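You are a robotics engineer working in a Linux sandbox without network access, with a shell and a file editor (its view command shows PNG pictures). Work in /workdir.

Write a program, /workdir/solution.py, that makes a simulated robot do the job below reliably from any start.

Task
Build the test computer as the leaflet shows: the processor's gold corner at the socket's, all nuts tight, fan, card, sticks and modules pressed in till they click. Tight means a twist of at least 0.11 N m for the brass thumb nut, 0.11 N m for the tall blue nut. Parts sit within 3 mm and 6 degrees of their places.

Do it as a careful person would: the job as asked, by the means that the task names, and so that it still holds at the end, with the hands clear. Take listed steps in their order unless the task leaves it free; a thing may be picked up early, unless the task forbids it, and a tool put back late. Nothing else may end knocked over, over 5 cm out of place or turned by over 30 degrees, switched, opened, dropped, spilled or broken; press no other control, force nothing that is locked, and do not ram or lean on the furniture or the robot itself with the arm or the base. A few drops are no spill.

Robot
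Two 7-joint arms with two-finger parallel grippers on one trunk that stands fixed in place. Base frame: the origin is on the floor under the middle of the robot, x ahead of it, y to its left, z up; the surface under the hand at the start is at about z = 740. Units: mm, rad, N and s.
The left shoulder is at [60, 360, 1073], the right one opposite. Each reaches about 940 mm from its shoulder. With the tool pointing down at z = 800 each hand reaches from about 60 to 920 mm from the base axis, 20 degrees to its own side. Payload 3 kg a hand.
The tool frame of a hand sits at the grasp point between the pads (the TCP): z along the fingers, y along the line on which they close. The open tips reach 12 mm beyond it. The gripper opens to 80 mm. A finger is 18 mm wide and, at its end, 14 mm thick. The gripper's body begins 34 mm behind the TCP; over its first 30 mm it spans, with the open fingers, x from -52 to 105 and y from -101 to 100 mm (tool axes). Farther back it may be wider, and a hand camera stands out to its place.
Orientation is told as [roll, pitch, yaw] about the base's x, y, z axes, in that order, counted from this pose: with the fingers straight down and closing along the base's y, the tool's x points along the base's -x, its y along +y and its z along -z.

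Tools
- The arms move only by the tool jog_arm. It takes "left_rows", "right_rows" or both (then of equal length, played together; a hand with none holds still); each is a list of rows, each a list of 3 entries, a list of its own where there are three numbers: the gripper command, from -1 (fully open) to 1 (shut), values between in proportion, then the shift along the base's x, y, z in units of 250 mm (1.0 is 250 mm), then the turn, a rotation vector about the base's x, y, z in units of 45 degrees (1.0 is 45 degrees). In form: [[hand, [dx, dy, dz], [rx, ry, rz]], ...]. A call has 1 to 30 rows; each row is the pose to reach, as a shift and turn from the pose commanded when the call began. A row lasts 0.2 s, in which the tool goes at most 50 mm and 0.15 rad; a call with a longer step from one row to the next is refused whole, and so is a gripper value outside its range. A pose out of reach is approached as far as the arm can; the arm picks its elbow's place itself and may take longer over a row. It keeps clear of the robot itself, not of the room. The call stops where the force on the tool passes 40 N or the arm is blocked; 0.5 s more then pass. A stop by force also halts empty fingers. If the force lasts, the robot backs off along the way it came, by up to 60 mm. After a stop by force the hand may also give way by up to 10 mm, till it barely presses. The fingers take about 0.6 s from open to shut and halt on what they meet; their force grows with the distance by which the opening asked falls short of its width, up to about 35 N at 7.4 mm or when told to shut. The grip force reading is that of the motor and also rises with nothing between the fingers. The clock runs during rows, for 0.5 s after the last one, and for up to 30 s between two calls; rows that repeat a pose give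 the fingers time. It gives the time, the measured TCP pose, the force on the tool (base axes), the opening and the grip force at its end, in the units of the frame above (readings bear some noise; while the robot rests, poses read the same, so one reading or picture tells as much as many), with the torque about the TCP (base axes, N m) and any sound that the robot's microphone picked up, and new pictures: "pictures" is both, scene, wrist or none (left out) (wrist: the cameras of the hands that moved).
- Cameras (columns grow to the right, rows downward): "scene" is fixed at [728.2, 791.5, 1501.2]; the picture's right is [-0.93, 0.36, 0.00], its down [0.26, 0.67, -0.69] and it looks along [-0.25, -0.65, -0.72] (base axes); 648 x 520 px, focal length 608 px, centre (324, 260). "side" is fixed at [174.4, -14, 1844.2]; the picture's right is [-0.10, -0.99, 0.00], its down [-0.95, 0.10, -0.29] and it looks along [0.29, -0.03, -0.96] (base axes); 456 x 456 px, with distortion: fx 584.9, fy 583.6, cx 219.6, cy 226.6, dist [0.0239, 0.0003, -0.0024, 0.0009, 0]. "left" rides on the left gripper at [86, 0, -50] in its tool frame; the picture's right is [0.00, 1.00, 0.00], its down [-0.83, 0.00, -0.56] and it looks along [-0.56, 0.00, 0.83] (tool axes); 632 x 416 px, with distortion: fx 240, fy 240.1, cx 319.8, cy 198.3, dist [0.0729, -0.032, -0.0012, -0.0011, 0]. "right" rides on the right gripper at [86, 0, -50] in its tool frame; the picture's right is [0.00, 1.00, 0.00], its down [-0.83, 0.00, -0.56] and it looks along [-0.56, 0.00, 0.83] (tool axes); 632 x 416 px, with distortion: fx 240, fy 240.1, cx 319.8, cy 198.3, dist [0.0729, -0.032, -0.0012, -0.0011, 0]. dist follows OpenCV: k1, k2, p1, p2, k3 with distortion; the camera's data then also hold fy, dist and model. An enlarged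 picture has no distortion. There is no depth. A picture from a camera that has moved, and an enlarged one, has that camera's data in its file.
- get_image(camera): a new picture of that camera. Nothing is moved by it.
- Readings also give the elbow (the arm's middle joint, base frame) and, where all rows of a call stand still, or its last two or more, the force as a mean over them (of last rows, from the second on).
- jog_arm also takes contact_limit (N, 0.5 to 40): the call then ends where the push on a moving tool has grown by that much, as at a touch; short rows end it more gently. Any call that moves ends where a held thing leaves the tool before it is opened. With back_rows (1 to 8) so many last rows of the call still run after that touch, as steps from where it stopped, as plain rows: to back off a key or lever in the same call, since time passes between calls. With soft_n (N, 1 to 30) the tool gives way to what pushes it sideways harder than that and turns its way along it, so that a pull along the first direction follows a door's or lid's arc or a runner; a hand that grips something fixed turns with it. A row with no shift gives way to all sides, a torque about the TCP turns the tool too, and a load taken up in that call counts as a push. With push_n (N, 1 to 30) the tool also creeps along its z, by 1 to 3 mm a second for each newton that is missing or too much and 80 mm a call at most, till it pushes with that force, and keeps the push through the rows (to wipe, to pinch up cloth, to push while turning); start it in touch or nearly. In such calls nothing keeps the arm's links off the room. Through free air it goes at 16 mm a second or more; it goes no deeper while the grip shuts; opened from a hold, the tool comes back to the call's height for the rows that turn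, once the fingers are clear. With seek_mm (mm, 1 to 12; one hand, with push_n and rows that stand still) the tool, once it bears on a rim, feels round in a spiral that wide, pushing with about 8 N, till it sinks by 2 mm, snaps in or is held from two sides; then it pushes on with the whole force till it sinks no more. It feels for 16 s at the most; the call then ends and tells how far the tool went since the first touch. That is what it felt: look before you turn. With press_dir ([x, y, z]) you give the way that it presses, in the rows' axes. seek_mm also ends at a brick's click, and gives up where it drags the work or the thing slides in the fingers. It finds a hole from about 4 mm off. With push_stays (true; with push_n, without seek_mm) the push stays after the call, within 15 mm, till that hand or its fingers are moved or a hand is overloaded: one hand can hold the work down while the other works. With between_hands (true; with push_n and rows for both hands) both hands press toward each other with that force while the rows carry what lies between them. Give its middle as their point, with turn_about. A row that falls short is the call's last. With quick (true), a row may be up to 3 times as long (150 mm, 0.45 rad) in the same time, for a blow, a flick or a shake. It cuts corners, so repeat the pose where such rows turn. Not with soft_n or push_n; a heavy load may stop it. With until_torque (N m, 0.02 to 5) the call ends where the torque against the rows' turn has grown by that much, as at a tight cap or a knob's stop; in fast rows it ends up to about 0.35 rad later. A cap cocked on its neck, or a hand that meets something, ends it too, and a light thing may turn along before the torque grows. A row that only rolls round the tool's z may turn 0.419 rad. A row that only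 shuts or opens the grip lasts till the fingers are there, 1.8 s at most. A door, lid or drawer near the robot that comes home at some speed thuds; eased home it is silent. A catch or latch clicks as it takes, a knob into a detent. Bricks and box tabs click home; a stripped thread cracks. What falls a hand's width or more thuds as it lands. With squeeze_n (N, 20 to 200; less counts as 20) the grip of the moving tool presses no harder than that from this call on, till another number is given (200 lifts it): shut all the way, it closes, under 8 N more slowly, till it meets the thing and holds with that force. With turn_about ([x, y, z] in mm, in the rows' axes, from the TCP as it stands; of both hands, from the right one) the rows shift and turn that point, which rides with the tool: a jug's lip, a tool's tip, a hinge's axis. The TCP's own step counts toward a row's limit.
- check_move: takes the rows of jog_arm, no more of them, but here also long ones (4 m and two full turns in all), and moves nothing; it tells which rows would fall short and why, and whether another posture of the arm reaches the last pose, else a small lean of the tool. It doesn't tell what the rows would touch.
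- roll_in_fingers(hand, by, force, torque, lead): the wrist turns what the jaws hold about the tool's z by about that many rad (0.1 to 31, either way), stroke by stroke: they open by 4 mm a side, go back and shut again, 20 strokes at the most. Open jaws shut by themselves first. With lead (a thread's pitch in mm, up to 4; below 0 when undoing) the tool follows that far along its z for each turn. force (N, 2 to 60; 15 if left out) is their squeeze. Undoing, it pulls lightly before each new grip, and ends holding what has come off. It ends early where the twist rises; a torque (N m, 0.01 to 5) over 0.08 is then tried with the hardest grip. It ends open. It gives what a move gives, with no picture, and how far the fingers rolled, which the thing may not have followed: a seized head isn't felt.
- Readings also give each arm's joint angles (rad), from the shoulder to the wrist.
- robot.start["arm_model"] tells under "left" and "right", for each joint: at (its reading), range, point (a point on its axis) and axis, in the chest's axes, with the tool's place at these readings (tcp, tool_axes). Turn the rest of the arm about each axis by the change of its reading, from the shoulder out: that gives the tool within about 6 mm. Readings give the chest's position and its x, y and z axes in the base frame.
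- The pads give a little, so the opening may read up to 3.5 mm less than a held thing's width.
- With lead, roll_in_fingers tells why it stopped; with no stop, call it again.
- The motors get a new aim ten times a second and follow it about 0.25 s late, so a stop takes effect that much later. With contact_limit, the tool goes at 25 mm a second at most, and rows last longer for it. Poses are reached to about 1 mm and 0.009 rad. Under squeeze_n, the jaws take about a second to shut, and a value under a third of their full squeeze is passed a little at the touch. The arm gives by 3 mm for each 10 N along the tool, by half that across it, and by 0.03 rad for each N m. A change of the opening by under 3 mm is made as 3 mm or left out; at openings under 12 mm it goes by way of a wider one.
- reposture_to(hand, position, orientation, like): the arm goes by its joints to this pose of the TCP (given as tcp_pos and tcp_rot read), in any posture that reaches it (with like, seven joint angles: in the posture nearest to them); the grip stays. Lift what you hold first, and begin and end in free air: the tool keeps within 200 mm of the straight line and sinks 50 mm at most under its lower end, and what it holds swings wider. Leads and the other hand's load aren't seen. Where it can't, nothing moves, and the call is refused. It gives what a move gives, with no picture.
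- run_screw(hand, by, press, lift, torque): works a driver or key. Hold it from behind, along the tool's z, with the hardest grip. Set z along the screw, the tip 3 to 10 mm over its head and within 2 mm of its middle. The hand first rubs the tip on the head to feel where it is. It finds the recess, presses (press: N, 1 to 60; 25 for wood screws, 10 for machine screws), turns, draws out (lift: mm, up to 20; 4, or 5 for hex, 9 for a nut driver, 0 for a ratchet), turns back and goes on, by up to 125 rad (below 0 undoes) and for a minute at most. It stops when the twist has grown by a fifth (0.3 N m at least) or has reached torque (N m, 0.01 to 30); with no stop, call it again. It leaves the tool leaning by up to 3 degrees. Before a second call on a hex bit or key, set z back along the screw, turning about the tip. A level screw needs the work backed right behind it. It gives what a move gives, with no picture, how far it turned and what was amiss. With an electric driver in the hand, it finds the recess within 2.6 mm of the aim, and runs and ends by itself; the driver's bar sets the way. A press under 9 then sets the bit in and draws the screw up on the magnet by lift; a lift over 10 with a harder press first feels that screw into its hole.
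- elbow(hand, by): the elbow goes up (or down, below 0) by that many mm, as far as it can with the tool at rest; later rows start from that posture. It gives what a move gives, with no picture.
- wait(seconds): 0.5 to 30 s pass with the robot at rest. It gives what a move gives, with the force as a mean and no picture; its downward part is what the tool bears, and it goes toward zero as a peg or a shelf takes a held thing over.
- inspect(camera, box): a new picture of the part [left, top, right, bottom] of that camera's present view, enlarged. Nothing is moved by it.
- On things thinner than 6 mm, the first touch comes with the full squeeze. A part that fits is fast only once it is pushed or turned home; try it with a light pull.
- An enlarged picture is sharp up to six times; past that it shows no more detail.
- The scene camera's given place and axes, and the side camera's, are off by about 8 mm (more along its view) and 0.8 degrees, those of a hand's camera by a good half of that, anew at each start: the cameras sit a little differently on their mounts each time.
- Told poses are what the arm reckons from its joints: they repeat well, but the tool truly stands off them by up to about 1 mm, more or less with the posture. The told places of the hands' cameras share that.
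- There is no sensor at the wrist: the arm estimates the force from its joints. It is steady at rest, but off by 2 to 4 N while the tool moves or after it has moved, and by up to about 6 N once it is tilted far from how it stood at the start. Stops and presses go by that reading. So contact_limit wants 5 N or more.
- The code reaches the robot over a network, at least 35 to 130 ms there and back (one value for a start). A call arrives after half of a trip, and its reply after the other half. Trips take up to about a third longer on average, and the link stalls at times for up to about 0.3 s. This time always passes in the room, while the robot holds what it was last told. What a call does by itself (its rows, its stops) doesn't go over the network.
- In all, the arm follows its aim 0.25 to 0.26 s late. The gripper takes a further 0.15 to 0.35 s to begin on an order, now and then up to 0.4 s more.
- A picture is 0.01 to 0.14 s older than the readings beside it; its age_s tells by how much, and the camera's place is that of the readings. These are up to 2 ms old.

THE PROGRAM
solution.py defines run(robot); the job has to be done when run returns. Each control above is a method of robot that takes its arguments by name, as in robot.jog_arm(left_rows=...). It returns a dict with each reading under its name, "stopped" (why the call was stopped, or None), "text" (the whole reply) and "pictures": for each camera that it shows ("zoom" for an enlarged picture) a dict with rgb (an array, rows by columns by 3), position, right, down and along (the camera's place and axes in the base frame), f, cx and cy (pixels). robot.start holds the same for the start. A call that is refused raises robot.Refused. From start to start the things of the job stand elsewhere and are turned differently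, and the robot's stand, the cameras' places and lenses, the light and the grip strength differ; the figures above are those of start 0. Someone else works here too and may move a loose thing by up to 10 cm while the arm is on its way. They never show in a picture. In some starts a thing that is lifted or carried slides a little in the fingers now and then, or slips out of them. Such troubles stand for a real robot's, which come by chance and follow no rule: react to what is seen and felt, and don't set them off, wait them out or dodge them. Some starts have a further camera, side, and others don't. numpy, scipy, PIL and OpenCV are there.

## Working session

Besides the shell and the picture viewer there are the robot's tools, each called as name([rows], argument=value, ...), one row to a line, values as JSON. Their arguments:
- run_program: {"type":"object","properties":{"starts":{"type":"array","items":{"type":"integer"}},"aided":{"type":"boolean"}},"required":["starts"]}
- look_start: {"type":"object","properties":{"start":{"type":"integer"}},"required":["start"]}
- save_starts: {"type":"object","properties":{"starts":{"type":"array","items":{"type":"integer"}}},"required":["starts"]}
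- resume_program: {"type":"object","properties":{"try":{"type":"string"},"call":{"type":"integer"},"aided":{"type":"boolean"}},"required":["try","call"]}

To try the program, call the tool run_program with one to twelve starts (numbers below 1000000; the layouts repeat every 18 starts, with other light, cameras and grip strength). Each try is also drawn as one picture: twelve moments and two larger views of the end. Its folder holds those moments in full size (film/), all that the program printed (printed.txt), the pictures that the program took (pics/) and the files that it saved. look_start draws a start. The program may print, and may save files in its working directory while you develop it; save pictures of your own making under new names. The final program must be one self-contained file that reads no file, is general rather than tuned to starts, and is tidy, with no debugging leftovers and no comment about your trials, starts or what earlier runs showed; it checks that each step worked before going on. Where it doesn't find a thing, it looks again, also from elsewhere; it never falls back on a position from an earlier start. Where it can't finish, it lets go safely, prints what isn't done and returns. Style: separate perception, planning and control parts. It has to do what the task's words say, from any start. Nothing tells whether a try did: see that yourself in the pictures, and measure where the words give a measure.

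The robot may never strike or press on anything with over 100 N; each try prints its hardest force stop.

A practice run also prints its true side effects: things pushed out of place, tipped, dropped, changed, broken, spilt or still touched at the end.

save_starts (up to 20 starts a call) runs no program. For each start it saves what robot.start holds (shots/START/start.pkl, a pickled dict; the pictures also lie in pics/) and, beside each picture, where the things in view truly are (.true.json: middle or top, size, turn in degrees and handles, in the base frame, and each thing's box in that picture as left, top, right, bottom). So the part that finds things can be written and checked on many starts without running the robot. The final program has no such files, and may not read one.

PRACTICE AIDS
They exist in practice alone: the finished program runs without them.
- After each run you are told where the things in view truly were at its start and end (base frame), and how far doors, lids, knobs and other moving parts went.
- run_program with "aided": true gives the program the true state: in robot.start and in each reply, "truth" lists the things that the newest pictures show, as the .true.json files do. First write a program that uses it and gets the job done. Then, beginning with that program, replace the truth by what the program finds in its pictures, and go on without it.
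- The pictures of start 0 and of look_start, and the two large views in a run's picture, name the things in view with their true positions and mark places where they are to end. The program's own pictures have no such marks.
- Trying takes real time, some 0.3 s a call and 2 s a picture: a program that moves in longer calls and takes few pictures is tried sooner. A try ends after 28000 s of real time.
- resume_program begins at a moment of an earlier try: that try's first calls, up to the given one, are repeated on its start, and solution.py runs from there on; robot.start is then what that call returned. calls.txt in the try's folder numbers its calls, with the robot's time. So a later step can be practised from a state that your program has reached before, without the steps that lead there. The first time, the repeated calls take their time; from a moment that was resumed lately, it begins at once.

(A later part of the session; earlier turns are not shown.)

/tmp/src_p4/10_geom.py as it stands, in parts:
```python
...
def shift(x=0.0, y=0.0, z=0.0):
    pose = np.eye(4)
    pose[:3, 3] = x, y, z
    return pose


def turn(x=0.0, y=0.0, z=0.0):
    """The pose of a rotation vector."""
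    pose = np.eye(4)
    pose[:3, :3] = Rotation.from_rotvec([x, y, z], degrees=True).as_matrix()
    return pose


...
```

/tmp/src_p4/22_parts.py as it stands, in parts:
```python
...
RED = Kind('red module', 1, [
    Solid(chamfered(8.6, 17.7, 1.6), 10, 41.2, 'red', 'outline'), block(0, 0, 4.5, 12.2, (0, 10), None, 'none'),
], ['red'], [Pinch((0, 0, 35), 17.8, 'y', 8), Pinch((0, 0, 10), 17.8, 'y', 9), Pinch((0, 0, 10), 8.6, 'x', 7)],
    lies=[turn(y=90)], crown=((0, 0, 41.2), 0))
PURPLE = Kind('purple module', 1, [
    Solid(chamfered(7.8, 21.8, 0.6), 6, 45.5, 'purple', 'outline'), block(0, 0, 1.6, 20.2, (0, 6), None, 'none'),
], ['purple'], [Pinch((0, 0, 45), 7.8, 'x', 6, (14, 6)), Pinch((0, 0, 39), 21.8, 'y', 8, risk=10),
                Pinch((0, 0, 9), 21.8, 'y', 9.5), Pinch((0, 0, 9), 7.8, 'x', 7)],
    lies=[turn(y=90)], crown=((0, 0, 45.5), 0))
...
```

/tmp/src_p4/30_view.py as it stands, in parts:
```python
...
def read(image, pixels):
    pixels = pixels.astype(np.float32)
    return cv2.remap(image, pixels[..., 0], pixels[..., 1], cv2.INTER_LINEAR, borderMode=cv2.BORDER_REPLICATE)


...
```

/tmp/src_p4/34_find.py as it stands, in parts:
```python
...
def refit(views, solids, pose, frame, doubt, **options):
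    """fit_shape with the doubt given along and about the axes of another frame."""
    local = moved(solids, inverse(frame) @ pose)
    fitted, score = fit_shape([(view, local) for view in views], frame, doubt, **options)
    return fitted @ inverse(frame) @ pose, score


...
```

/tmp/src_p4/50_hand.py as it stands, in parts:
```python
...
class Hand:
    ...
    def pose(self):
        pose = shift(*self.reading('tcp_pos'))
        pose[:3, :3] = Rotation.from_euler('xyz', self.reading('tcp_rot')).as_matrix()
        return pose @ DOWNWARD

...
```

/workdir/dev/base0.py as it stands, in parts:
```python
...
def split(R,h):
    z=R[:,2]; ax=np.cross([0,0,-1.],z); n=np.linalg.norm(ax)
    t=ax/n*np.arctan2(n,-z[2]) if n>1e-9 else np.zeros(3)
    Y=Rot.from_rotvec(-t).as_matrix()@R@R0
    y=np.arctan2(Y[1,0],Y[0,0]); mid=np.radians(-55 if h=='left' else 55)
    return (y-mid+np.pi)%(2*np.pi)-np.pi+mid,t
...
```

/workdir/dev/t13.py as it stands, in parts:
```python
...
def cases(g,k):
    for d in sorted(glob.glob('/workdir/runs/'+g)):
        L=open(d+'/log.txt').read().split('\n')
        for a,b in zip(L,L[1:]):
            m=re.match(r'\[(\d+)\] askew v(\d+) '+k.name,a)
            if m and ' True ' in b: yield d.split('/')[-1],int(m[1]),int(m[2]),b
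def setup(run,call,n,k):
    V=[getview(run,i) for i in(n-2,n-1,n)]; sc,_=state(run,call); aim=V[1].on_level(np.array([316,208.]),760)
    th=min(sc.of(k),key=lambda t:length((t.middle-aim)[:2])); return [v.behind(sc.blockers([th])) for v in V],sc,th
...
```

```bash
cd /workdir; cat src/30_view.py
```

```text
# ---------------------------------------------------------------------------
# Perception: pictures and the fitting of shapes to their edges
# ---------------------------------------------------------------------------

# Hue, its tolerance and the least saturation of each colour that things have.
HUES = {'teal': (184, 16, 0.22), 'orange': (22, 11, 0.45), 'gold': (59, 26, 0.48),
        'red': (1, 10, 0.4), 'blue': (219, 16, 0.3), 'purple': (270, 24, 0.24),
        'green': (128, 34, 0.18), 'tan': (38, 12, 0.2)}


def ramp(values, start, end):
    return np.clip((values - start) / (end - start), 0, 1)


class View:
    """A picture without distortion, taken from a known place."""

    def __init__(self, picture, camera, balance=(1.0, 1.0, 1.0), blockers=()):
        self.rgb = picture['rgb'].astype(np.float32) * np.float32(balance)
        self.focal = picture['f']
        self.centre = np.array([picture['cx'], picture['cy']]) - 0.5
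        self.camera = camera
        self.eye = camera[:3, 3]
        self.blockers = list(blockers)
        self._tints = {}

    def behind(self, blockers):
        """The same view with more things in its way."""
        other = copy.copy(self)
        other.blockers = self.blockers + list(blockers)
        return other

    def project(self, points):
        local = (np.asarray(points, float) - self.eye) @ self.camera[:3, :3]
        depth = np.maximum(local[..., 2:], 1.0)
        return local[..., :2] / depth * self.focal + self.centre

    def inside(self, pixels, border=0.0):
        size = np.array(self.rgb.shape[1::-1]) - 1
        return np.all((pixels >= border) & (pixels <= size - border), -1)

    def on_level(self, pixels, height):
        """Where the rays of these pixels meet a level plane."""
        flat = (np.asarray(pixels, float) - self.centre) / self.focal
        rays = np.concatenate([flat, np.ones_like(flat[..., :1])], -1) @ self.camera[:3, :3].T
        return self.eye + rays * (height - self.eye[2]) / np.minimum(rays[..., 2:], -1e-3)

    def hidden(self, points, margin=0.5):
        """Which points lie behind the things that stand in this view's way."""
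        covered = np.zeros(len(points), bool)
        for solids, pose in self.blockers:
            back = inverse(pose)
            eye, local = carry(back, self.eye), carry(back, points)
            ways = unit(local - eye)
            for solid in solids:
                toward = solid.middle - eye
                near = (ways @ toward) ** 2 > toward @ toward - (solid.radius + 2 * margin) ** 2
                if near.any() and not solid.flat and solid.distance(eye) > margin:
                    covered[near] |= solid.hides(eye, local[near], margin)
        return covered

    def tint(self, name):
        """How well each pixel has the named colour, from 0 to 1."""
        if name not in self._tints:
            if 'hsv' not in self._tints:
                self._tints['hsv'] = cv2.split(cv2.cvtColor(cv2.GaussianBlur(self.rgb, (0, 0), 0.7),
                                                            cv2.COLOR_RGB2HSV))
            hue, saturation, value = self._tints['hsv']
            if name in HUES:
                middle, tolerance, least = HUES[name]
                fit = (ramp(np.abs(wrap(hue - middle)), tolerance + 4, tolerance - 4)
                       * ramp(saturation, least - 0.07, least + 0.07) * ramp(value, 14, 30))
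            elif name == 'dark':
                fit = ramp(value, 130, 20) * (1 - self.tint('teal') * ramp(value, 30, 55))
            elif name == 'light':
                fit = ramp(value, 40, 190) * ramp(saturation, 0.45, 0.2)
            else:
                fit = ramp(saturation * value / (value + 20), 0.27, 0.13)
            self._tints[name] = fit.astype(np.float32)
        return self._tints[name]


def read(image, pixels):
    pixels = pixels.astype(np.float32)
    return cv2.remap(image, pixels[..., 0], pixels[..., 1], cv2.INTER_LINEAR, borderMode=cv2.BORDER_REPLICATE)


def edge_points(solids, pose, view, most=500):
    """Points on a shape's visible edges: place, outward way in the picture, tint and solid.

    An edge with the shape's own colour on both sides is left out.
    """
    eye = carry(inverse(pose), view.eye)
    shown = [(index, solid, *solid.edges_from(eye)) for index, solid in enumerate(solids) if solid.show != 'none']
    starts, ends, outline = (np.concatenate([entry[k] for entry in shown]) for k in (2, 3, 4))
    owner = np.concatenate([np.full(len(entry[2]), entry[0]) for entry in shown])
    first, last = view.project(carry(pose, starts)), view.project(carry(pose, ends))
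    reach = np.r_[0, np.cumsum(np.minimum(np.linalg.norm(last - first, axis=1), 800))]
    step = max(2.5, reach[-1] / (1.6 * most))
    marks = np.arange(step / 2, reach[-1], step)
    edge = np.searchsorted(reach, marks) - 1
    share = (marks - reach[edge]) / (reach[edge + 1] - reach[edge])
    points = starts[edge] + (ends - starts)[edge] * share[:, None]
    world = carry(pose, points)
    pixels = view.project(world)
    keep = view.inside(pixels, 3) & ~view.hidden(world)
    for solid in solids:
        if not solid.flat:
            keep &= ~solid.hides(eye, points, -0.04)
    edge, points, pixels = edge[keep], points[keep], pixels[keep]
    normals = unit((last - first)[edge] @ [[0, 1], [-1, 0]])
    middles = view.project(carry(pose, [solid.middle for solid in solids]))[owner[edge]]
    normals *= np.where(np.sum(normals * (pixels - middles), 1) < 0, -1, 1)[:, None]
    tints = np.array([solid.tint or '' for solid in solids])[owner[edge]]
    tints = np.where(outline[edge], tints, '')
    beside = points + 0.6 * normals @ (pose[:3, :3].T @ view.camera[:3, :2]).T
    keep = np.ones(len(points), bool)
    for solid in solids:
        own = tints == solid.tint
        if own.any() and not solid.flat:
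            keep[own] &= ~solid.hides(eye, 2 * beside[own] - eye, 0.0)
    return points[keep], normals[keep], tints[keep], owner[edge][keep]


class Evidence:
    """The picture's edge strength along the normals of a shape's edge points."""

    def __init__(self, solids, pose, view, reach, most):
        self.view = view
        self.points, self.normals, tints, self.owner = edge_points(solids, pose, view, most)
        self.pixels = view.project(carry(pose, self.points))
        self.scale = view.focal / max(length(carry(pose, self.points.mean(0)) - view.eye), 1.0) if len(tints) else 1.0
        self.step = max(0.75, reach * self.scale / 22)
        self.offsets = np.arange(-24, 25) * self.step
        self.strength = np.zeros((len(tints), len(self.offsets)), np.float32)
        if not len(tints):
            return
        lines = self.pixels[:, None] + self.normals[:, None] * self.offsets[:, None]
        across = self.normals[:, None, ::-1] * [1, -1] * 1.2 * self.step
        image = cv2.GaussianBlur(view.rgb, (0, 0), 0.75 * self.step + 0.2)
        colours = (read(image, lines) + read(image, lines + across) + read(image, lines - across)) / 3
        self.slope = np.linalg.norm(np.gradient(colours, axis=1), axis=2) * view.inside(lines)
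        contrast = self.slope / np.sqrt(colours.mean(2) + 15)
        self.strength = contrast ** 2 / (contrast ** 2 + 0.45 ** 2)
        gap = self.normals[:, None] * max(2.5, 1.5 * self.step)
        for name in set(tints) - {''}:
            own = tints == name
            change = read(view.tint(name), (lines - gap)[own]) - read(view.tint(name), (lines + gap)[own])
            self.strength[own] *= ramp(change, -0.02, 0.3)
        self.strength[tints == ''] *= 0.6
        self.best = np.where(tints == '', 0.6, 1.0)

    def moved(self, pose):
        """How far each point has gone along its normal at this pose, in pixels."""
        return np.sum((self.view.project(carry(pose, self.points)) - self.pixels) * self.normals, 1)

    def rates(self, pose, basis):
        """Pixels of travel along the normals for each unit of each free motion."""
        here = self.moved(pose)
        return np.stack([(self.moved(nudged(pose, way * 0.01)) - here) / 0.01 for way in basis], 1)

    def nearest(self, pose, width):
        """For each point the way to the likeliest edge near it, and that edge's strength."""
        slope, rows = self.slope, np.arange(len(self.points))
        peak = np.zeros_like(slope, bool)
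        peak[:, 1:-1] = (slope[:, 1:-1] >= slope[:, :-2]) & (slope[:, 1:-1] > slope[:, 2:])
        away = self.offsets - self.moved(pose)[:, None]
        merit = peak * self.strength * slope ** 0.3 * np.exp(-0.5 * (away / width) ** 2)
        index = np.clip(merit.argmax(1), 1, len(self.offsets) - 2)
        before, at, after = (slope[rows, index + k] for k in (-1, 0, 1))
        fine = np.clip(0.5 * (before - after) / np.minimum(before - 2 * at + after, -1e-6), -0.5, 0.5)
        return away[rows, index] + fine * self.step, self.strength[rows, index] * peak[rows, index]


def nudged(pose, motion):
    """The pose after a small shift and turn in its own axes."""
    return pose @ shift(*motion[:3]) @ turn(*motion[3:])


def search_pose(proofs, pose, basis):
    """The mix of free motions that brings most edge points onto edges."""
    random = np.random.default_rng(1)
    rates = np.vstack([proof.rates(pose, basis) / proof.step for proof in proofs]).astype(np.float32)
    strength = np.vstack([proof.strength for proof in proofs])
    rows = np.arange(len(rates)) * strength.shape[1]
    seeds = np.zeros((1, len(basis)))
    for spread, blur, count in ((0.55, 1.6, 1500), (0.16, 1.1, 700), (0.05, 0.7, 400)):
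        table = cv2.GaussianBlur(strength, (9, 1), blur)
        table[:, [0, -1]] = 0
        trials = seeds[random.integers(len(seeds), size=count)] + random.normal(0, spread, (count, len(basis)))
        trials = np.vstack([seeds, trials]).astype(np.float32)
        columns = np.clip(trials @ rates.T + 24.5, 0, 48).astype(np.int32)
        scores = table.ravel()[columns + rows].mean(1) - 0.004 * np.sum(trials ** 2, 1)
        seeds = trials[np.argsort(-scores)[:8]]
    return nudged(pose, seeds[0] @ basis)


def settle_pose(proofs, pose, basis, widths):
    """Robust least squares onto the nearest edges; also gives the share of edges that were met."""
    rates = np.vstack([proof.rates(pose, basis) / proof.step for proof in proofs])
    total = np.zeros(len(basis))
    for width in widths:
        found = [proof.nearest(pose, width * proof.step) for proof in proofs]
        error = np.concatenate([way / proof.step for (way, _), proof in zip(found, proofs)])
        strength = np.concatenate([merit for _, merit in found])
        weight = strength / (1 + (error / width) ** 2) ** 2
        stiffness = rates.T @ (rates * weight[:, None]) + 25 * np.eye(len(basis))
        change = np.linalg.solve(stiffness, rates.T @ (weight * error) - 25 * total)
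        total += change
        pose = nudged(pose, change @ basis)
    met = strength * np.exp(-0.5 * (error / 2.0) ** 2)
    return pose, float(met.sum() / sum(proof.best.sum() for proof in proofs))


def fit_shape(sights, pose, doubt, rounds=3, most=500):
    """Fit a shape to pictures, from a guess.

    sights pairs each view with the solids that it shows; doubt gives how far the guess may be
    off along and about the shape's own axes (0 holds it). Gives the pose and a score up to 1.
    """
    basis = np.diag(np.array(doubt, float))[np.array(doubt) > 0]
    size = max(length(solid.middle) + solid.radius for solid in sights[0][1] if solid.show != 'none')
    reach = 1.2 * max(doubt[:3]) + np.radians(max(doubt[3:])) * size * 0.8
    score = 0.0
    for stage in range(rounds):
        shrink = 0.3 ** stage
        proofs = [Evidence(solids, pose, view, reach * shrink, most) for view, solids in sights]
        proofs = [proof for proof in proofs if len(proof.points) > 5]
        if not proofs:
            return pose, 0.0
        if stage == 0 or (stage == 1 and max(proof.step for proof in proofs) > 0.9):
            pose = search_pose(proofs, pose, basis * shrink)
        pose, score = settle_pose(proofs, pose, basis, (2.0, 1.5, 1.2, 1.0, 1.0))
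    return pose, score
```

```bash
cd /workdir; sed -n 95,204p src/10_geom.py; cat > dev/t14.py <<'E'
exec(open('/workdir/dev/t13.py').read().split("if __name__")[0])
wrong={'180 832','180 910','185 854','185 880','190 574','181 1029','181 1236','185 1017','186 801','186 820'}
for k in (RED,PURPLE):
    body,tab=k.solids
    b2=copy.copy(body); b2.show='none'; t2=copy.copy(tab); t2.show='outline'
    for run,call,n,b in cases('030*',k):
        V,sc,th=setup(run,call,n,k); pose=th.pose
        fl=pose@shift(*body.middle)@turn(x=180)@shift(*-body.middle)
        s=[refit(V,[b2,t2],p,p,(0.7,0.7,0.7,0,0,0),rounds=1)[1] for p in(pose,fl)]
        name=f'{run[-3:]} {call}'
        print(k.name,name,'WRONG' if name in wrong else '     ',np.round(s,2),round(pose[2,2],2), 'flip' if s[1]>s[0] else '')
E
python3 dev/t14.py
```

```text
        self.tint, self.show, self.flat = tint, show, high <= low
        self.corners = np.vstack([top, bottom])
        self.middle = self.corners.mean(0)
        self.radius = np.linalg.norm(self.corners - self.middle, axis=1).max()
        self.normals = normals @ at[:3, :3].T
        self.levels = np.sum(self.normals * np.vstack([top, top[0], bottom[0]]), 1)
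        side = np.arange(count)
        self.starts = np.vstack([top, bottom, bottom])
        self.ends = np.vstack([np.roll(top, -1, 0), np.roll(bottom, -1, 0), top])
        self.faces = np.c_[np.r_[side, side, side],
                           np.r_[np.full(count, count), np.full(count, count + 1), np.roll(side, 1)]]
        self.group = np.repeat([0, 1, 2], count)
        self.smooth = (self.group == 2) & (count > 12)

    def moved(self, pose):
        other = copy.copy(self)
        other.corners, other.middle, other.starts, other.ends = (
            carry(pose, points) for points in (self.corners, self.middle, self.starts, self.ends))
        other.normals = self.normals @ pose[:3, :3].T
        other.levels = self.levels + other.normals @ pose[:3, 3]
        return other

    def untinted(self):
        other = copy.copy(self)
        other.tint = None
        return other

    def distance(self, points):
        """A lower bound of each point's distance, negative inside."""
        return (points @ self.normals.T - self.levels).max(-1)

    def skin(self, gap=3.0):
        """Points on the edges, and more sparsely all over the faces."""
        points = [np.linspace(start, end, int(length(end - start) / gap) + 2)
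                  for start, end in zip(self.starts, self.ends)]
        top, bottom = np.split(self.corners, 2)
        reach = np.arange(-self.radius, self.radius, 2.5 * gap)
        across = unit(top[1] - top[0])
        grid = np.array(list(itertools.product(reach, reach))) @ [across, np.cross(self.normals[-2], across)]
        grid = grid[self.distance(self.middle + grid) < 0]
        rim = np.vstack(points[:len(top)]) - top.mean(0)
        points += [ring.mean(0) + grid for ring in (top, bottom)]
        points += [middle + rim[::2] for middle in
                   np.linspace(top.mean(0), bottom.mean(0), int(length(top[0] - bottom[0]) / (2.5 * gap)) + 2)]
        points = np.vstack(points)
        return points[np.unique(np.round(points / (0.6 * gap)), axis=0, return_index=True)[1]]

    def hides(self, eye, points, margin):
        """Which points the solid, grown by margin, hides from the eye."""
        return self.entries(eye, points, margin) < 1

    def entries(self, eye, points, margin):
        """The share of the way from the eye to each point at which it enters the grown solid, or else 1."""
        room = self.levels + margin - self.normals @ eye
        rate = (points - eye) @ self.normals.T
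        with np.errstate(divide='ignore', invalid='ignore'):
            crossing = room / rate
        enter = np.where(rate < 0, crossing, 0.0).max(1)
        leave = np.where(rate >= 0, crossing, 1.0).min(1)
        return np.where(enter < np.minimum(leave, 1.0), enter, 1.0)

    def edges_from(self, eye):
        """The edges to be seen from the eye: starts, ends and which are on the outline."""
        facing = self.normals @ eye > self.levels
        first, second = facing[self.faces].T
        if self.flat:
            keep = (self.group == 0) & second
            return self.starts[keep], self.ends[keep], np.ones(keep.sum(), bool)
        outline = first != second
        keep = {'all': outline | (first & second & ~self.smooth), 'outline': outline,
                'top': (self.group == 0) & second}[self.show]
        return self.starts[keep], self.ends[keep], outline[keep]


def moved(solids, pose):
    return [solid.moved(pose) for solid in solids]


def box(xs, ys, zs, tint=None, show='all', at=None):
    outline = [(xs[0], ys[0]), (xs[1], ys[0]), (xs[1], ys[1]), (xs[0], ys[1])]
    return Solid(outline, zs[0], zs[1], tint, show, at)


def block(x, y, long, wide, zs, tint=None, show='all'):
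    return box((x - long / 2, x + long / 2), (y - wide / 2, y + wide / 2), zs, tint, show)


def rod(x, y, diameter, zs, tint=None, show='all', at=None):
    angles = np.linspace(0, 2 * np.pi, 32, endpoint=False)
    outline = np.c_[np.cos(angles), np.sin(angles)] * diameter / 2 * 1.003 + (x, y)
    return Solid(outline, zs[0], zs[1], tint, show, at)


class Seam:
    """One or more straight edges that belong to no solid, and that a camera may rely on."""

    flat, show, tint = True, 'all', None

    def __init__(self, starts, ends):
        self.starts, self.ends = np.array(starts, float, ndmin=2), np.array(ends, float, ndmin=2)
        self.middle = (self.starts + self.ends).mean(0) / 2
        self.radius = np.linalg.norm(self.ends - self.middle, axis=1).max()

    def moved(self, pose):
        return Seam(carry(pose, self.starts), carry(pose, self.ends))

    def edges_from(self, eye):
        return self.starts, self.ends, np.zeros(len(self.starts), bool)


red module 180 804       [0.67 0.12] 0.0 
red module 180 832 WRONG [0.14 0.67] 0.0 flip
red module 180 910 WRONG [0.15 0.68] 0.0 flip
red module 180 936       [0.71 0.13] 0.0 
red module 181 977       [0.57 0.23] 1.0 
red module 182 537       [0.71 0.2 ] 0.0 
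red module 185 854 WRONG [0.14 0.63] -0.01 flip
red module 185 880 WRONG [0.19 0.82] 0.0 flip
red module 185 938       [0.6 0. ] -1.0 
red module 186 732       [0.   0.21] 1.0 flip
red module 190 546       [0.56 0.14] 0.0 
red module 190 574 WRONG [0.21 0.7 ] -0.0 flip
red module 190 602       [0.6  0.13] 0.0 
red module 190 642       [0.66 0.14] 0.0 
purple module 181 1029 WRONG [0.32 0.63] 1.0 flip
purple module 181 1236 WRONG [0.26 0.87] 0.0 flip
purple module 182 606       [0.89 0.28] -0.01 
purple module 185 1017 WRONG [0.15 0.54] -0.0 flip
purple module 186 782       [0.72 0.27] 0.77 
purple module 186 801 WRONG [0.34 0.91] 0.0 flip
purple module 186 820 WRONG [0.34 0.86] 0.0 flip
purple module 186 853       [0.85 0.31] 0.0 
purple module 190 709       [0.   0.22] 1.0 flip
```

```bash
cd /workdir; cat src/44_plan.py
```

```text
# ---------------------------------------------------------------------------
# Planning: holds, transfers, routes and viewpoints
# ---------------------------------------------------------------------------

MOST_LEAN = 52.0
LOOK_BACK = 65.0
EASY = 24.0
DRAG = 45.0
ELBOW_ROOM = 115.0
HANDS_APART, FINGERS_APART = 14.0, 6.0
LAYING_TOOLS = np.array([turn(x=roll) @ tool_pose((0, 0, 0), 0, pitch) for roll in (0, -9, 9, -18, 18)
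                         for pitch in range(-24, 49 - abs(roll), 4)])

Stance = namedtuple('Stance', 'cost side tool part', defaults=(None, None, None))
Transfer = namedtuple('Transfer', 'cost thing hold pick put place handover', defaults=(None,) * 6)
Handover = namedtuple('Handover', 'cost hold part', defaults=(None, None))
Sweep = namedtuple('Sweep', 'cost side hold first last', defaults=(None,) * 4)
Passage = namedtuple('Passage', 'stops posture onward', defaults=(None, ()))
NO_STANCE, NO_TRANSFER = Stance(np.inf), Transfer(np.inf)


def cheapest(options, default):
    return min(options, key=lambda option: option.cost, default=default)


def lean_of(tools):
    return np.degrees(np.arccos(np.clip(-tools[..., 2, 2], -1, 1)))


def lean_cost(tools, most=MOST_LEAN):
    return np.where(lean_of(tools) <= most, (lean_of(tools) / 15) ** 2, np.inf)[()]


class Hold:
    """A way to hold a part: tool is the tool's pose in the part's axes."""

    def __init__(self, kind, pinch, tool, cost):
        self.kind, self.pinch, self.tool, self.cost = kind, pinch, tool, cost
        self.opening, self.release = (min(OPEN, pinch.width + play) for play in pinch.plays)

    @property
    def fingers(self):
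        return finger_skin(self.pinch.width, max(self.opening, self.release))

    @functools.cache
    def clears(self, other):
        """Whether two hands can have this hold and another on one part."""
        return all(solid.distance(carry(inverse(other.tool) @ self.tool, points[::3])).min() > room
                   for points, solids, room in ((self.fingers, finger_solids(other.opening), FINGERS_APART),
                                                (body_skin(), HAND_BODY + finger_solids(other.opening), HANDS_APART))
                   for solid in solids)

    def fits(self):
        """Whether the hand keeps off the rest of the part."""
        skin = carry(inverse(self.tool), self.kind.skin)
        return (all(solid.distance(skin).min() > 4 for solid in HAND_BODY)
                and all(solid.distance(skin).min() > 0 for solid in finger_solids(self.opening)))


@functools.cache
def holds_of(kind):
    holds = []
    for rank, pinch in enumerate(kind.pinches):
        offsets = [(0.0, short) for short in np.linspace(0, pinch.slack, 1 + int(np.ceil(pinch.slack / 1.5)))]
        offsets += [(aside, pinch.slack) for aside in (-5.5, -3, 3, 5.5) if pinch.slack > 7]
        for sign, pitch in itertools.product((1, -1), range(-180, 180, 4)):
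            across = turn(x=90 * sign) if pinch.axis[2] else turn(z=heading(sign * pinch.axis) - 90)
            tool = shift(*pinch.spot) @ across @ tool_pose((0, 0, 0), 0, pitch)
            if pinch.pointing is None or angle_between(tool[:3, 2], pinch.pointing) < 7:
                holds += [Hold(kind, pinch, tool @ shift(aside, 0, -short),
                               min(rank, 1) + pinch.risk + 0.2 * short + 0.7 * abs(aside)) for aside, short in offsets]
    return holds, np.array([hold.tool for hold in holds]), np.array([hold.cost for hold in holds])


def holds_for(kind, *poses, most_lean=MOST_LEAN):
    """The holds that serve a part in all of these poses, with their costs, the best first."""
    holds, tools, costs = holds_of(kind)
    costs = costs + sum(lean_cost(pose @ tools, most_lean) for pose in poses)
    return [(costs[index], holds[index]) for index in np.argsort(costs, kind='stable') if costs[index] < np.inf]


def alike(kind, pose):
    """The poses that a part could just as well be said to have."""
    if abs(pose[2, 2]) > 0.9:
        return [pose @ turn(z=yaw) for yaw in kind.turns]
    return [pose, pose @ shift(z=SPACER_HEIGHT) @ turn(x=180)] if kind is SPACER else [pose]


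def rough_holds(thing):
    """Yields holds from above on a part as it lies, whichever way that is."""
    kind, to_part = thing.kind, inverse(thing.pose)
    for yaw, along in itertools.product(range(0, 180, 10), (0, -1, 1) + (-1.9, 1.9) * int(kind.radius > 50)):
        frame = shift(*thing.middle) @ turn(z=yaw)
        skin = carry(inverse(frame) @ thing.pose, kind.skin)
        x = along * max(5.0, 0.45 * skin[:, 0].max())
        between, *beside = (skin[np.abs(skin[:, 0] - x - aside) < 10] for aside in (0, -4, 4))
        low, high = between.min(0), between.max(0)
        flanks = [between[np.abs(between[:, 1] - y) < 1.5] for y in (low[1], high[1])]
        skew = max(0.0, max(flank[:, 0].min() for flank in flanks) - min(flank[:, 0].max() for flank in flanks))
        wedge = np.ptp([np.ptp(strip[:, 1]) if len(strip) else 0 for strip in beside])
        enough = min(flank[:, 2].max() for flank in flanks) - 2.5
        shallowest = max(low[2] + 1, enough)
        risk = 2 * abs(along) + skew + 2.5 * wedge + 8 * (shallowest - enough)
        spot = frame @ shift(x, (low[1] + high[1]) / 2, shallowest + FINGER_TIP)
        pinch = Pinch((to_part @ spot)[:3, 3], round(high[1] - low[1]), (to_part @ frame)[:3, 1], 0, (8, 14))
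        for deeper, half, pitch in itertools.product((6, 3, 0) * (pinch.width < OPEN - 8), (0, 180), range(-45, 46, 15)):
            tool = tool_pose((0, 0, 0), half, pitch)
            corner = min(carry(tool, [(-9, 0, FINGER_TIP), (9, 0, FINGER_TIP)]), key=lambda point: point[2])
            tool = shift(-corner[0] * min(1, abs(pitch) / 45), 0, -FINGER_TIP - deeper - corner[2]) @ tool
            cost = pinch.width / 10 + risk + (6 - deeper) * (0.4 + abs(pitch) / 15)
            yield Hold(kind, pinch, to_part @ spot @ tool, cost)


def righting(hold):
    """The cost and the pose in which to lay down a held part: as nearly upright as may be, a keyed one flat."""
    kind, poses = hold.kind, LAYING_TOOLS @ inverse(hold.tool)
    ups = np.array([rest[2, :3] for rest in (kind.rests[1:] if kind in KEYED else kind.rests[:1])])
    agreement = poses[:, 2, :3] @ ups.T
    agreement = np.abs(agreement) if kind in KEYED else agreement
    costs = lean_cost(LAYING_TOOLS) + np.degrees(np.arccos(np.clip(agreement.max(1), -1, 1))) / 2.5
    return costs.min(), placed(poses[costs.argmin()], (0, 0, 0)) @ shift(*-kind.middle)


def backed(tool, distance):
    """The tool drawn up by a distance, along the faces of its pads."""
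    return shift(*distance * unit(UP - tool[2, 1] * tool[:3, 1])) @ tool


def lookout(tool):
    """From where the hand's camera has a good view of what the tool is to reach."""
    return shift(z=LOOK_BACK) @ tool


class Setting:
    """The bench without the parts to be moved, and with any places filled: where could a hand stand?"""

    def __init__(self, planner, without, filled):
        self.planner, self.scene, self.arms = planner, planner.scene, planner.arms
        parts = [(thing.kind, thing.pose) for thing in self.scene.things if thing not in without]
        parts += [(place.kind, self.scene.pose_of(place)) for place in filled]
        solids = [solid.moved(pose) for kind, pose in parts for solid in kind.bodies]
        self.relief = Relief(self.scene.corner, solids, planner.fixed.heights)
        self.stances = {}

    def tool_cost(self, side, tool, fingers, limit=np.inf):
        """What speaks against a pose, its lean apart; not worked out beyond the limit."""
        arm = self.arms[side]
        if not arm.may_reach(tool):
            return np.inf
        cost = (arm.twist(tool) / 110) ** 2 + (max(0.0, -arm.sign * tool[1, 3] - 60) / 70) ** 2
        cost += self.planner.shunning(side, tool)
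        for term in (lambda: self.relief.crowding(tool, fingers), lambda: self.planner.strain(side, tool)):
            cost = cost + term() if cost < limit else np.inf
        return cost

    def stance(self, side, hold, poses):
        """The best way for a hand to have this hold on a part in one of these poses."""
        key = side, hold, poses[0].tobytes()
        if key not in self.stances:
            arm, best = self.arms[side], NO_STANCE
            for pose in sorted(poses, key=lambda pose: abs(arm.twist(pose @ hold.tool))):
                tool = pose @ hold.tool
                cost = self.tool_cost(side, tool, hold.fingers, best.cost)
                if cost < best.cost and self.planner.strain(side, lookout(tool)) < np.inf:
                    best = Stance(cost, side, tool, pose)
            self.stances[key] = best
        return self.stances[key]

    def transfer(self, thing, start, goal, place=None, limit=np.inf):
        """The best way to take a part at one pose and to let it go at another."""
        starts, goals = alike(thing.kind, start), alike(thing.kind, goal)
        best = Transfer(limit)
        for (cost, hold), side in itertools.product(holds_for(thing.kind, start, goal), self.arms):
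            cost += 0.5 * (side != self.planner.busy_side)
            if cost < best.cost and hold.fits:
                put = self.stance(side, hold, goals)
                pick = self.stance(side, hold, starts) if cost + put.cost < best.cost else NO_STANCE
                if cost + pick.cost + put.cost < best.cost:
                    best = Transfer(cost + pick.cost + put.cost, thing, hold, pick, put, place)
        return best if best.thing else NO_TRANSFER

    def sides_for(self, kind, pose, *others, limit=np.inf):
        """The hands that could have a part in this pose, with a hold that would serve other poses too."""
        poses, holds = alike(kind, pose), holds_for(kind, pose, *others)
        return [side for side in self.arms if any(
            hold.fits and cost + self.stance(side, hold, poses).cost < limit for cost, hold in holds if cost < limit)]

    def gaps(self):
        """For each cell, the distance to the nearest that is not known to be bare bench."""
        bare = np.zeros(self.relief.heights.shape, np.uint8)
        bare[self.relief.cells(self.scene.spots[self.scene.seen])] = 1
        bare = cv2.dilate(bare, np.ones((17, 17), np.uint8)) & (self.relief.heights < TABLE + 0.5)
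        return cv2.distanceTransform(bare, cv2.DIST_L2, 5)

    def board_rest_poses(self, board):
        """Yields the other poses that the mainboard could take on its rest, without covering a known part."""
        others = np.array([thing.middle for thing in self.scene.things if thing is not board])
        for x, y, yaw in itertools.product((-36, -18, 0, 18, 36), (-40, 0, 40), range(0, 360, 90)):
            pose = self.scene.tray @ ON_BOARD_REST @ shift(x, y) @ turn(z=yaw)
            differs = length((pose - board.pose)[:2, 3]) > 20 or abs(pose[:3, 0] @ board.pose[:3, 0]) < 0.8
            if (differs and self.relief.headroom(carry(pose, BOARD.skin), 4) > -0.5
                    and BOARD.bodies[0].distance(carry(inverse(pose), others) * (1, 1, 0)).min() > 14):
                yield pose

    def free_poses(self, thing, wish, rests):
        """Yields poses on the bare bench that a part could take, the best first.

        wish gives a spot's cost; rests are the ways to lie there, each with a cost.
        """
        kind, spots = thing.kind, self.scene.spots[self.scene.seen]
        wishes = [wish(spot) for spot in spots]
        options = [(4 + wish(pose[:3, 3]), pose) for pose in self.board_rest_poses(thing)] if kind is BOARD else []
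        for change, rest in rests:
            for yaw in range(0, 360 // len(kind.turns) if abs(rest[2, 2]) > 0.999 else 360, 30):
                pose = turn(z=yaw) @ rest
                outline = carry(pose, kind.skin[::len(kind.skin) // 500 + 1])
                gaps = self.gaps[self.relief.cells(spots[:, None] + outline)].min(1)
                options += [(change + max(0.0, 60 - gap) / 8 + cost, shift(*spot[:2], TABLE) @ pose)
                            for spot, gap, cost in zip(spots, gaps, wishes) if gap > 6]
        chosen = {}
        for _, pose in sorted(options, key=leading):
            near = chosen.setdefault(pose[:3, :3].tobytes(), [])
            if all(length(other - pose[:2, 3]) > 50 for other in near):
                near.append(pose[:2, 3])
                yield pose

    def laying(self, thing, side, hold):
        """Where a hand can lay down what it holds, if may be so that either hand can take it again."""
        def wish(spot):
            return length(spot - thing.middle) / 200 + sum(
                max(0.0, length(spot[:2] - arm.points[0, :2]) - 660) / 20 for arm in self.arms.values())

        kind, best = thing.kind, NO_STANCE
        rest = kind.resting(righting(hold)[1])
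        rest = shift(z=max(0.0, 1 - carry(rest @ hold.tool, hold.fingers)[:, 2].min())) @ rest
        for rank, pose in enumerate(itertools.islice(self.free_poses(thing, wish, [(0, rest)]), 120)):
            stance = self.stance(side, hold, alike(kind, pose) if pose[2, 2] > 0.999 else [pose])
            cost = stance.cost + 0.05 * rank
            if cost < best.cost:
                cost += (20, 4, 0)[len(self.sides_for(kind, self.scene.settled(kind, pose), limit=EASY / 2))]
            best = cheapest([best, stance._replace(cost=cost)], best)
        return best

    def salvage(self, thing):
        """A transfer that takes a part out of a cramped or askew pose by any hold, to a free spot."""
        options = [(hold.cost + lean_cost(thing.pose @ hold.tool), hold) for hold in rough_holds(thing)]
        options = [(cost + righting(hold)[0], hold) for cost, hold in options
                   if self.relief.headroom(carry(thing.pose @ hold.tool, hold.fingers), 1) > 0.5]
        best, layings = NO_TRANSFER, 0
        for (cost, hold), side in itertools.product(sorted(options, key=leading), self.arms):
            pick = self.stance(side, hold, [thing.pose]) if cost + 3 < best.cost and layings < 6 else NO_STANCE
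            if cost + pick.cost + 3 < best.cost and hold.fits:
                put, layings = self.laying(thing, side, hold), layings + 1
                best = cheapest([best, Transfer(cost + pick.cost + put.cost, thing, hold, pick, put)], best)
        return best

    def takings(self, kind, pose):
        """The costs, holds and stances with which either hand could have a part, leaning but little."""
        found = {}
        for (cost, hold), side in itertools.product(holds_for(kind, pose, most_lean=33), self.arms):
            shallow = length(hold.tool[:3, 3] - hold.pinch.spot) > 0.7 * hold.pinch.slack
            key = side, hold.pinch, hold.tool[:3, :3].tobytes(), shallow
            if key not in found and hold.fits:
                stance = self.stance(side, hold, [pose])
                if stance.side:
                    found[key] = cost + stance.cost, hold, stance
        return list(found.values())
< truncated lines 270-293 >
..., put, place, handover)], best)
        return best

    def conveyance(self, thing, start, goal, place=None, limit=np.inf):
        """The best transfer by one hand; a keyed part that has fallen over is rather stood up with both."""
        passing = self.passing(thing, start, goal, place) if thing.kind in KEYED and start[2, 2] < 0.9 else NO_TRANSFER
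        return passing if passing.cost < limit else self.transfer(thing, start, goal, place, limit)

    def detour(self, thing, goal, wish, later=None):
        """A transfer to a free spot from which the part can go on to its goal, if it has one.

        later is the setting in which it will go on, where that is not this one.
        """
        kind, later = thing.kind, later or self
        takers = self.sides_for(kind, thing.pose)
        givers = takers if goal is None else later.sides_for(kind, goal, thing.pose) or later.sides_for(kind, goal)

        def cost_of(spot):
            return wish(spot) + sum(min(max(0.0, length(spot[:2] - self.arms[side].points[0, :2]) - 620) / 15
                                        for side in sides) for sides in (takers, givers))

        rests = [(0 if rest[2, 2] > 0.9 else 1 + angle_between(rest[2, :3], thing.pose[2, :3]) / 10, rest)
                 for rest in kind.rests if abs(rest[2, 2]) < 0.9 or kind not in KEYED]
        found, tries = [], bool(takers and givers) * (60 if kind in KEYED else 600)
        for rank, pose in enumerate(itertools.islice(later.free_poses(thing, cost_of, rests), tries)):
            limit = cheapest(found, NO_TRANSFER).cost - 0.03 * rank
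            second = Transfer(0.0) if goal is None else later.conveyance(thing, pose, goal, limit=limit)
            first = self.transfer(thing, thing.pose, pose, limit=limit - second.cost) if second.cost < limit else second
            if first.thing:
                found.append(first._replace(cost=first.cost + second.cost + 0.03 * rank))
            if found and 0.03 * rank > 0.1 * found[-1].cost:
                break
        return cheapest(found, NO_TRANSFER)

    def dragging(self, thing):
        """A transfer without a hold: shut fingers bear on a part and draw it to where there is more room."""
        skin, fingers = carry(thing.pose, thing.kind.skin), finger_skin(0.0)
        tops = Relief(self.scene.corner, moved(thing.kind.bodies, thing.pose))
        ways = [turn(z=yaw)[:3, 0] * DRAG for yaw in range(0, 360, 10)]
        ways = [(self.relief.hemming(skin + way, 11) + 10 * sum(
            self.relief.hemming(skin + share * way, 0) for share in (0.3, 0.65, 1)), way) for way in ways]
        best = NO_TRANSFER
        for (cost, way), side, yaw, pitch in itertools.product(
                sorted(ways, key=leading), self.arms, range(0, 360, 30), (0, 20)):
            tool = tool_pose(thing.middle + 60 * UP, yaw, pitch) @ shift(z=-FINGER_TIP)
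            tool = shift(z=-tops.headroom(carry(tool, fingers), 0)) @ tool
            cost += lean_cost(tool)
            pick, put = (Stance(self.tool_cost(side, shift(z=2) @ pose, fingers, best.cost - cost), side, pose)
                         for pose in (tool, shift(*way) @ tool))
            best = cheapest([best, Transfer(cost + pick.cost + put.cost, thing, None, pick, put)], best)
        return best

    def sweep(self, nut):
        """The widest turn that a hand can give a nut on its stud, in yaws of the tool."""
        seat, best = shift(*self.scene.pose_of(nut.place)[:3, 3] - UP), Sweep(np.inf)
        for (base, hold), (side, arm) in itertools.product(holds_for(nut.kind, seat), self.arms.items()):
            base += lean_of(hold.tool) / 2 + (side != self.planner.busy_side)
            centred = abs(carry(inverse(hold.tool), hold.pinch.spot)[0]) < 1
            if base + 5 < best.cost and centred and hold.tool[1, 1] > 0.5 and lean_of(hold.tool) < 17:
                yaws = heading(arm.wrist(seat @ hold.tool)) - 45 * arm.sign + np.arange(150, -151, -10)
                costs = [self.tool_cost(side, seat @ turn(z=yaw) @ hold.tool, hold.fingers) for yaw in yaws]
                for first, last in itertools.combinations(range(len(yaws)), 2):
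                    span = yaws[first] - yaws[last]
                    cost = base + max(costs[first:last + 1]) + 900 / span
                    if 35 < span < 185 and cost < best.cost:
                        best = Sweep(cost, side, hold, yaws[first], yaws[last])
        return best

    def best_tool(self, options, fingers):
        """The best of some poses, each with a cost of its own, for either hand."""
        best = NO_STANCE
        for (cost, tool), side in itertools.product(sorted(options, key=lambda option: option[0]), self.arms):
            cost += 0.5 * (side != self.planner.busy_side)
            cost += self.tool_cost(side, tool, fingers, best.cost - cost)
            best = Stance(cost, side, tool) if cost < best.cost else best
        return best

    def crowning(self, thing):
        """How shut fingers can bear on a part in its place."""
        spot, yaw = thing.kind.crown
        seat = self.scene.pose_of(thing.place)
        tools = [seat @ tool_pose(spot, yaw + half, pitch) @ shift(z=-FINGER_TIP)
                 for half in (0, 180) for pitch in range(-20, 21, 5)]
        return self.best_tool([(lean_cost(tool), tool) for tool in tools], finger_skin(0.0))

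    def vantage(self, target, distance, yaw=0.0, pitch=22.0):
        """From where a hand's camera looks at a point, as nearly as may be with this yaw and pitch."""
        options = []
        for swing, tip, farther in itertools.product(range(-180, 180, 30), (-30, -20, -10, 0, 10), (0, 60)):
            camera = tool_pose((0, 0, 0), yaw + swing, pitch + tip) @ CAMERA_MOUNT
            tool = tool_pose(target - (distance + farther) * camera[:3, 2] - camera[:3, 3], yaw + swing, pitch + tip)
            options.append((abs(swing) / 12 + abs(tip) / 4 + farther / 8, tool))
        return self.best_tool(options, finger_skin(OPEN))

    def route(self, side, start, end, points):
        """The stops of a move: up as far as the points on the tool need it, across and down.

        It may bend away from the leaflet and the walls.
        """
        routes, (x, y) = [], self.scene.tray[:2, 3]
        for rear, right in itertools.product((np.inf, x - 30), (-np.inf, y - 60)):
            bends = [placed(pose, (min(pose[0, 3], rear), max(pose[1, 3], right), pose[2, 3]))
                     for pose in (start, end) if pose[0, 3] > rear or pose[1, 3] < right]
            if bends or not routes:
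                routes.append(self.route_through(side, [start, *bends, end], points))
        return min(routes, key=lambda route: route[0])[1]

    def route_through(self, side, corners, points):
        """The cost and the stops of a route that passes over these poses."""
        start, end = corners[0], corners[-1]
        poses = [start] + [pose for leg in zip(corners, corners[1:]) for pose in self.arms[side].way(*leg, 15)]
        shapes = [carry(pose, points) for pose in poses]
        floor = TABLE + 70 * (length((end - start)[:2, 3]) > 120)
        level = max(pose[2, 3] + max(18 - self.relief.headroom(shape, 11), floor - shape[:, 2].min())
                    for pose, shape in zip(poses, shapes))
        rooms = [self.relief.wall_room(shape) for shape in shapes]
        squeeze = max(0.0, min(25, rooms[0], rooms[-1]) - min(rooms))
        stops = [at_height(pose, max(level, pose[2, 3])) for pose in corners]
        stops = stops[:1] * 2 * int(level > start[2, 3]) + stops[1:] + [stops[-1], end] * int(level > end[2, 3])
        return level + 30 * len(corners) + 30 * squeeze, [start] + stops

    def passage(self, side, joints, start, end, points, loaded):
        """A route. Where the arm would fare badly on it, or its posture has drifted, it leads to a
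        roomy spot first, where the arm takes a fresh posture, and onward from there."""
        arm, rate = self.arms[side], functools.partial(self.planner.roughness, side)
        stops, posture = self.route(side, start, end, points), arm.posture(end)
        roughness, ending = rate(joints, stops)
        drifted = abs(ending[2]) > abs(posture[2]) + (1.2 if loaded else 0.6)
        near = length((end - start)[:2, 3]) < 40 and length(turn_between(start, end)) < 15
        if near or (roughness < 1 and not drifted):
            return Passage(stops)
        hub = min(self.scene.tray[0, 3] - 30, 600), -30 + 130 * arm.sign, 1010
        inward = [self.route(side, start, placed(pose, hub), points) for pose in (arm.levelled(start), start)]
        inward = min(inward, key=lambda stops: max(0.9, rate(joints, stops)[0]))
        onward = [self.route(side, placed(pose, hub), end, points) for pose in (arm.levelled(end), end)]
        postures = [arm.posture(onward[0][0]), rate(posture, onward[1][::-1])[1]]
        rates = [max(0.9, rate(*option)[0]) for option in zip(postures, onward)]
        if max(rate(joints, inward)[0], min(rates)) > max(1.0, roughness):
            return Passage(stops)
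        return Passage(inward, postures[np.argmin(rates)], onward[np.argmin(rates)])


class Planner:
    """Chooses the next transfer, and remembers the poses that did not work out."""

    def __init__(self, scene, arms):
        self.scene, self.arms = scene, arms
        self.fixed = Relief(scene.corner, scene.fixtures)
        self.busy_side = 'right'
        self.shunned = []

    def setting(self, *without, filled=()):
        return Setting(self, without, filled)

    def elbow_cost(self, elbow_y):
        room = elbow_y - self.scene.tray[1, 3] - BENCH_Y[0]
        return max(0.0, 170 - room) / 10 if room > ELBOW_ROOM else np.inf

    def strain(self, side, tool):
        cost, elbow_y = self.arms[side].strain(tool)
        return cost + self.elbow_cost(elbow_y)

    def roughness(self, side, joints, stops):
        """How badly the arm would fare on a move, where below 1 is well; and its joints at the end."""
        arm = self.arms[side]
        track = arm.follow(joints, stops)
        frames = [arm.forward(joints) for joints in track]
        spare = arm.spare(track).min(0)
        faults = [(0.45 - spare[[0, 1, 2, 4]].min()) / 0.1, (0.3 - spare.min()) / 0.12,
                  np.abs(np.diff(track, axis=0)).max() / 0.35, length((frames[-1][0] - stops[-1])[:3, 3]) / 3,
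                  min(self.elbow_cost(min(frame[1][3, 1] for frame in frames)) / 4.5, 9.0)]
        return max(faults), track[-1]

    def shunning(self, side, tool):
        return 6.0 * sum(side == other.side and length((tool - other.tool)[:3, 3]) < 15
                         and np.abs(tool - other.tool)[:3, :3].max() < 0.3 for other in self.shunned)

    def goal(self, place):
        """The pose in which a part may be let go at the latest."""
        return shift(z=place.inside - 2) @ self.scene.pose_of(place)

    def transfers(self, places):
        """Yields what could be done next for these places, the most direct first; not each is a transfer."""
        kind = places[0].kind
        if kind is BOARD:
            yield self.forestalling()
        yield self.delivery(max(places, key=self.remoteness))
        for thing in sorted(self.scene.loose(kind), key=lambda thing: not thing.fallen):
            setting = self.setting(thing)
            if thing.fallen:
                dragging = setting.dragging(thing)
                yield cheapest([setting.salvage(thing), dragging._replace(cost=dragging.cost + 40)], None)
            yield self.clearing(thing)
            if not thing.fallen and kind not in KEYED + [BOARD]:
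                yield setting.salvage(thing)

    def remoteness(self, place):
        return min(length(self.goal(place)[:3, 3] - arm.points[0]) for arm in self.arms.values())

    def delivery(self, place):
        """The transfer of a loose part to a place, or else one that leads up to it."""
        goal, best = self.goal(place), NO_TRANSFER
        settings = {thing: self.setting(thing) for thing in self.scene.loose(place.kind)}
        for thing, setting in settings.items():
            best = cheapest([best, setting.conveyance(thing, thing.pose, goal, place, best.cost)], best)
        for thing, setting in settings.items() if best.cost > 36 else ():
            relay = setting.detour(thing, goal, lambda spot: (length(spot - thing.middle) + length(spot - goal[:3, 3])) / 200)
            best = cheapest([best, relay._replace(cost=relay.cost + 14)], best)
        return best

    def forestalling(self):
        """A transfer that moves a part which the growing build would put out of reach."""
        for number, places in enumerate(STEPS):
            filled = [place for earlier in STEPS[:number] for place in earlier if not self.scene.at(place)]
            for thing in self.scene.loose(places[0].kind) if BOARD_PLACE in filled else ():
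                later = self.setting(thing, *self.scene.of(BOARD), filled=filled)
                if not later.sides_for(thing.kind, thing.pose, limit=EASY):
                    now = self.setting(thing)
                    transfer = now.detour(thing, self.goal(places[0]), lambda spot: length(spot - thing.middle) / 200,
                                          self.setting(thing, filled=filled))
                    if transfer.thing and transfer.pick.cost < EASY / 2:
                        return transfer
        return NO_TRANSFER

    def clearing(self, thing):
        """A transfer that takes a neighbour out of the way to a part."""
        others = [other for other in self.scene.loose() if other is not thing
                  and length(other.middle - thing.middle) < 125 + other.kind.radius]
        others.sort(key=lambda other: (not self.setting(thing, other).sides_for(thing.kind, thing.pose),
                                       length(other.middle - thing.middle) - other.kind.radius))
        transfers = (self.removal(other, thing.middle) for other in others
                     if other.kind not in KEYED or abs(other.pose[2, 2]) < 0.9)
        return next((transfer for transfer in transfers if transfer.thing), NO_TRANSFER)

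    def uncovering(self, board):
        """A transfer that shifts the mainboard off as many as may be of the spots not yet seen."""
        setting = self.setting(board)
        for pose in sorted(setting.board_rest_poses(board), key=lambda pose: len(self.scene.covered(pose, 12))):
            transfer = setting.transfer(board, board.pose, pose, limit=EASY / 2)
            if transfer.thing and len(self.scene.covered(pose)) < len(self.scene.covered(board.pose)):
                return transfer
        return self.removal(board, self.scene.covered(board.pose).mean(0))

    def removal(self, thing, avoided):
        """A transfer that takes a part well away from a point."""
        clear = 150 + thing.kind.radius
        return self.setting(thing).detour(
            thing, None, lambda spot: max(0.0, clear - length(spot - avoided)) / 12 + length(spot - thing.middle) / 200)
```

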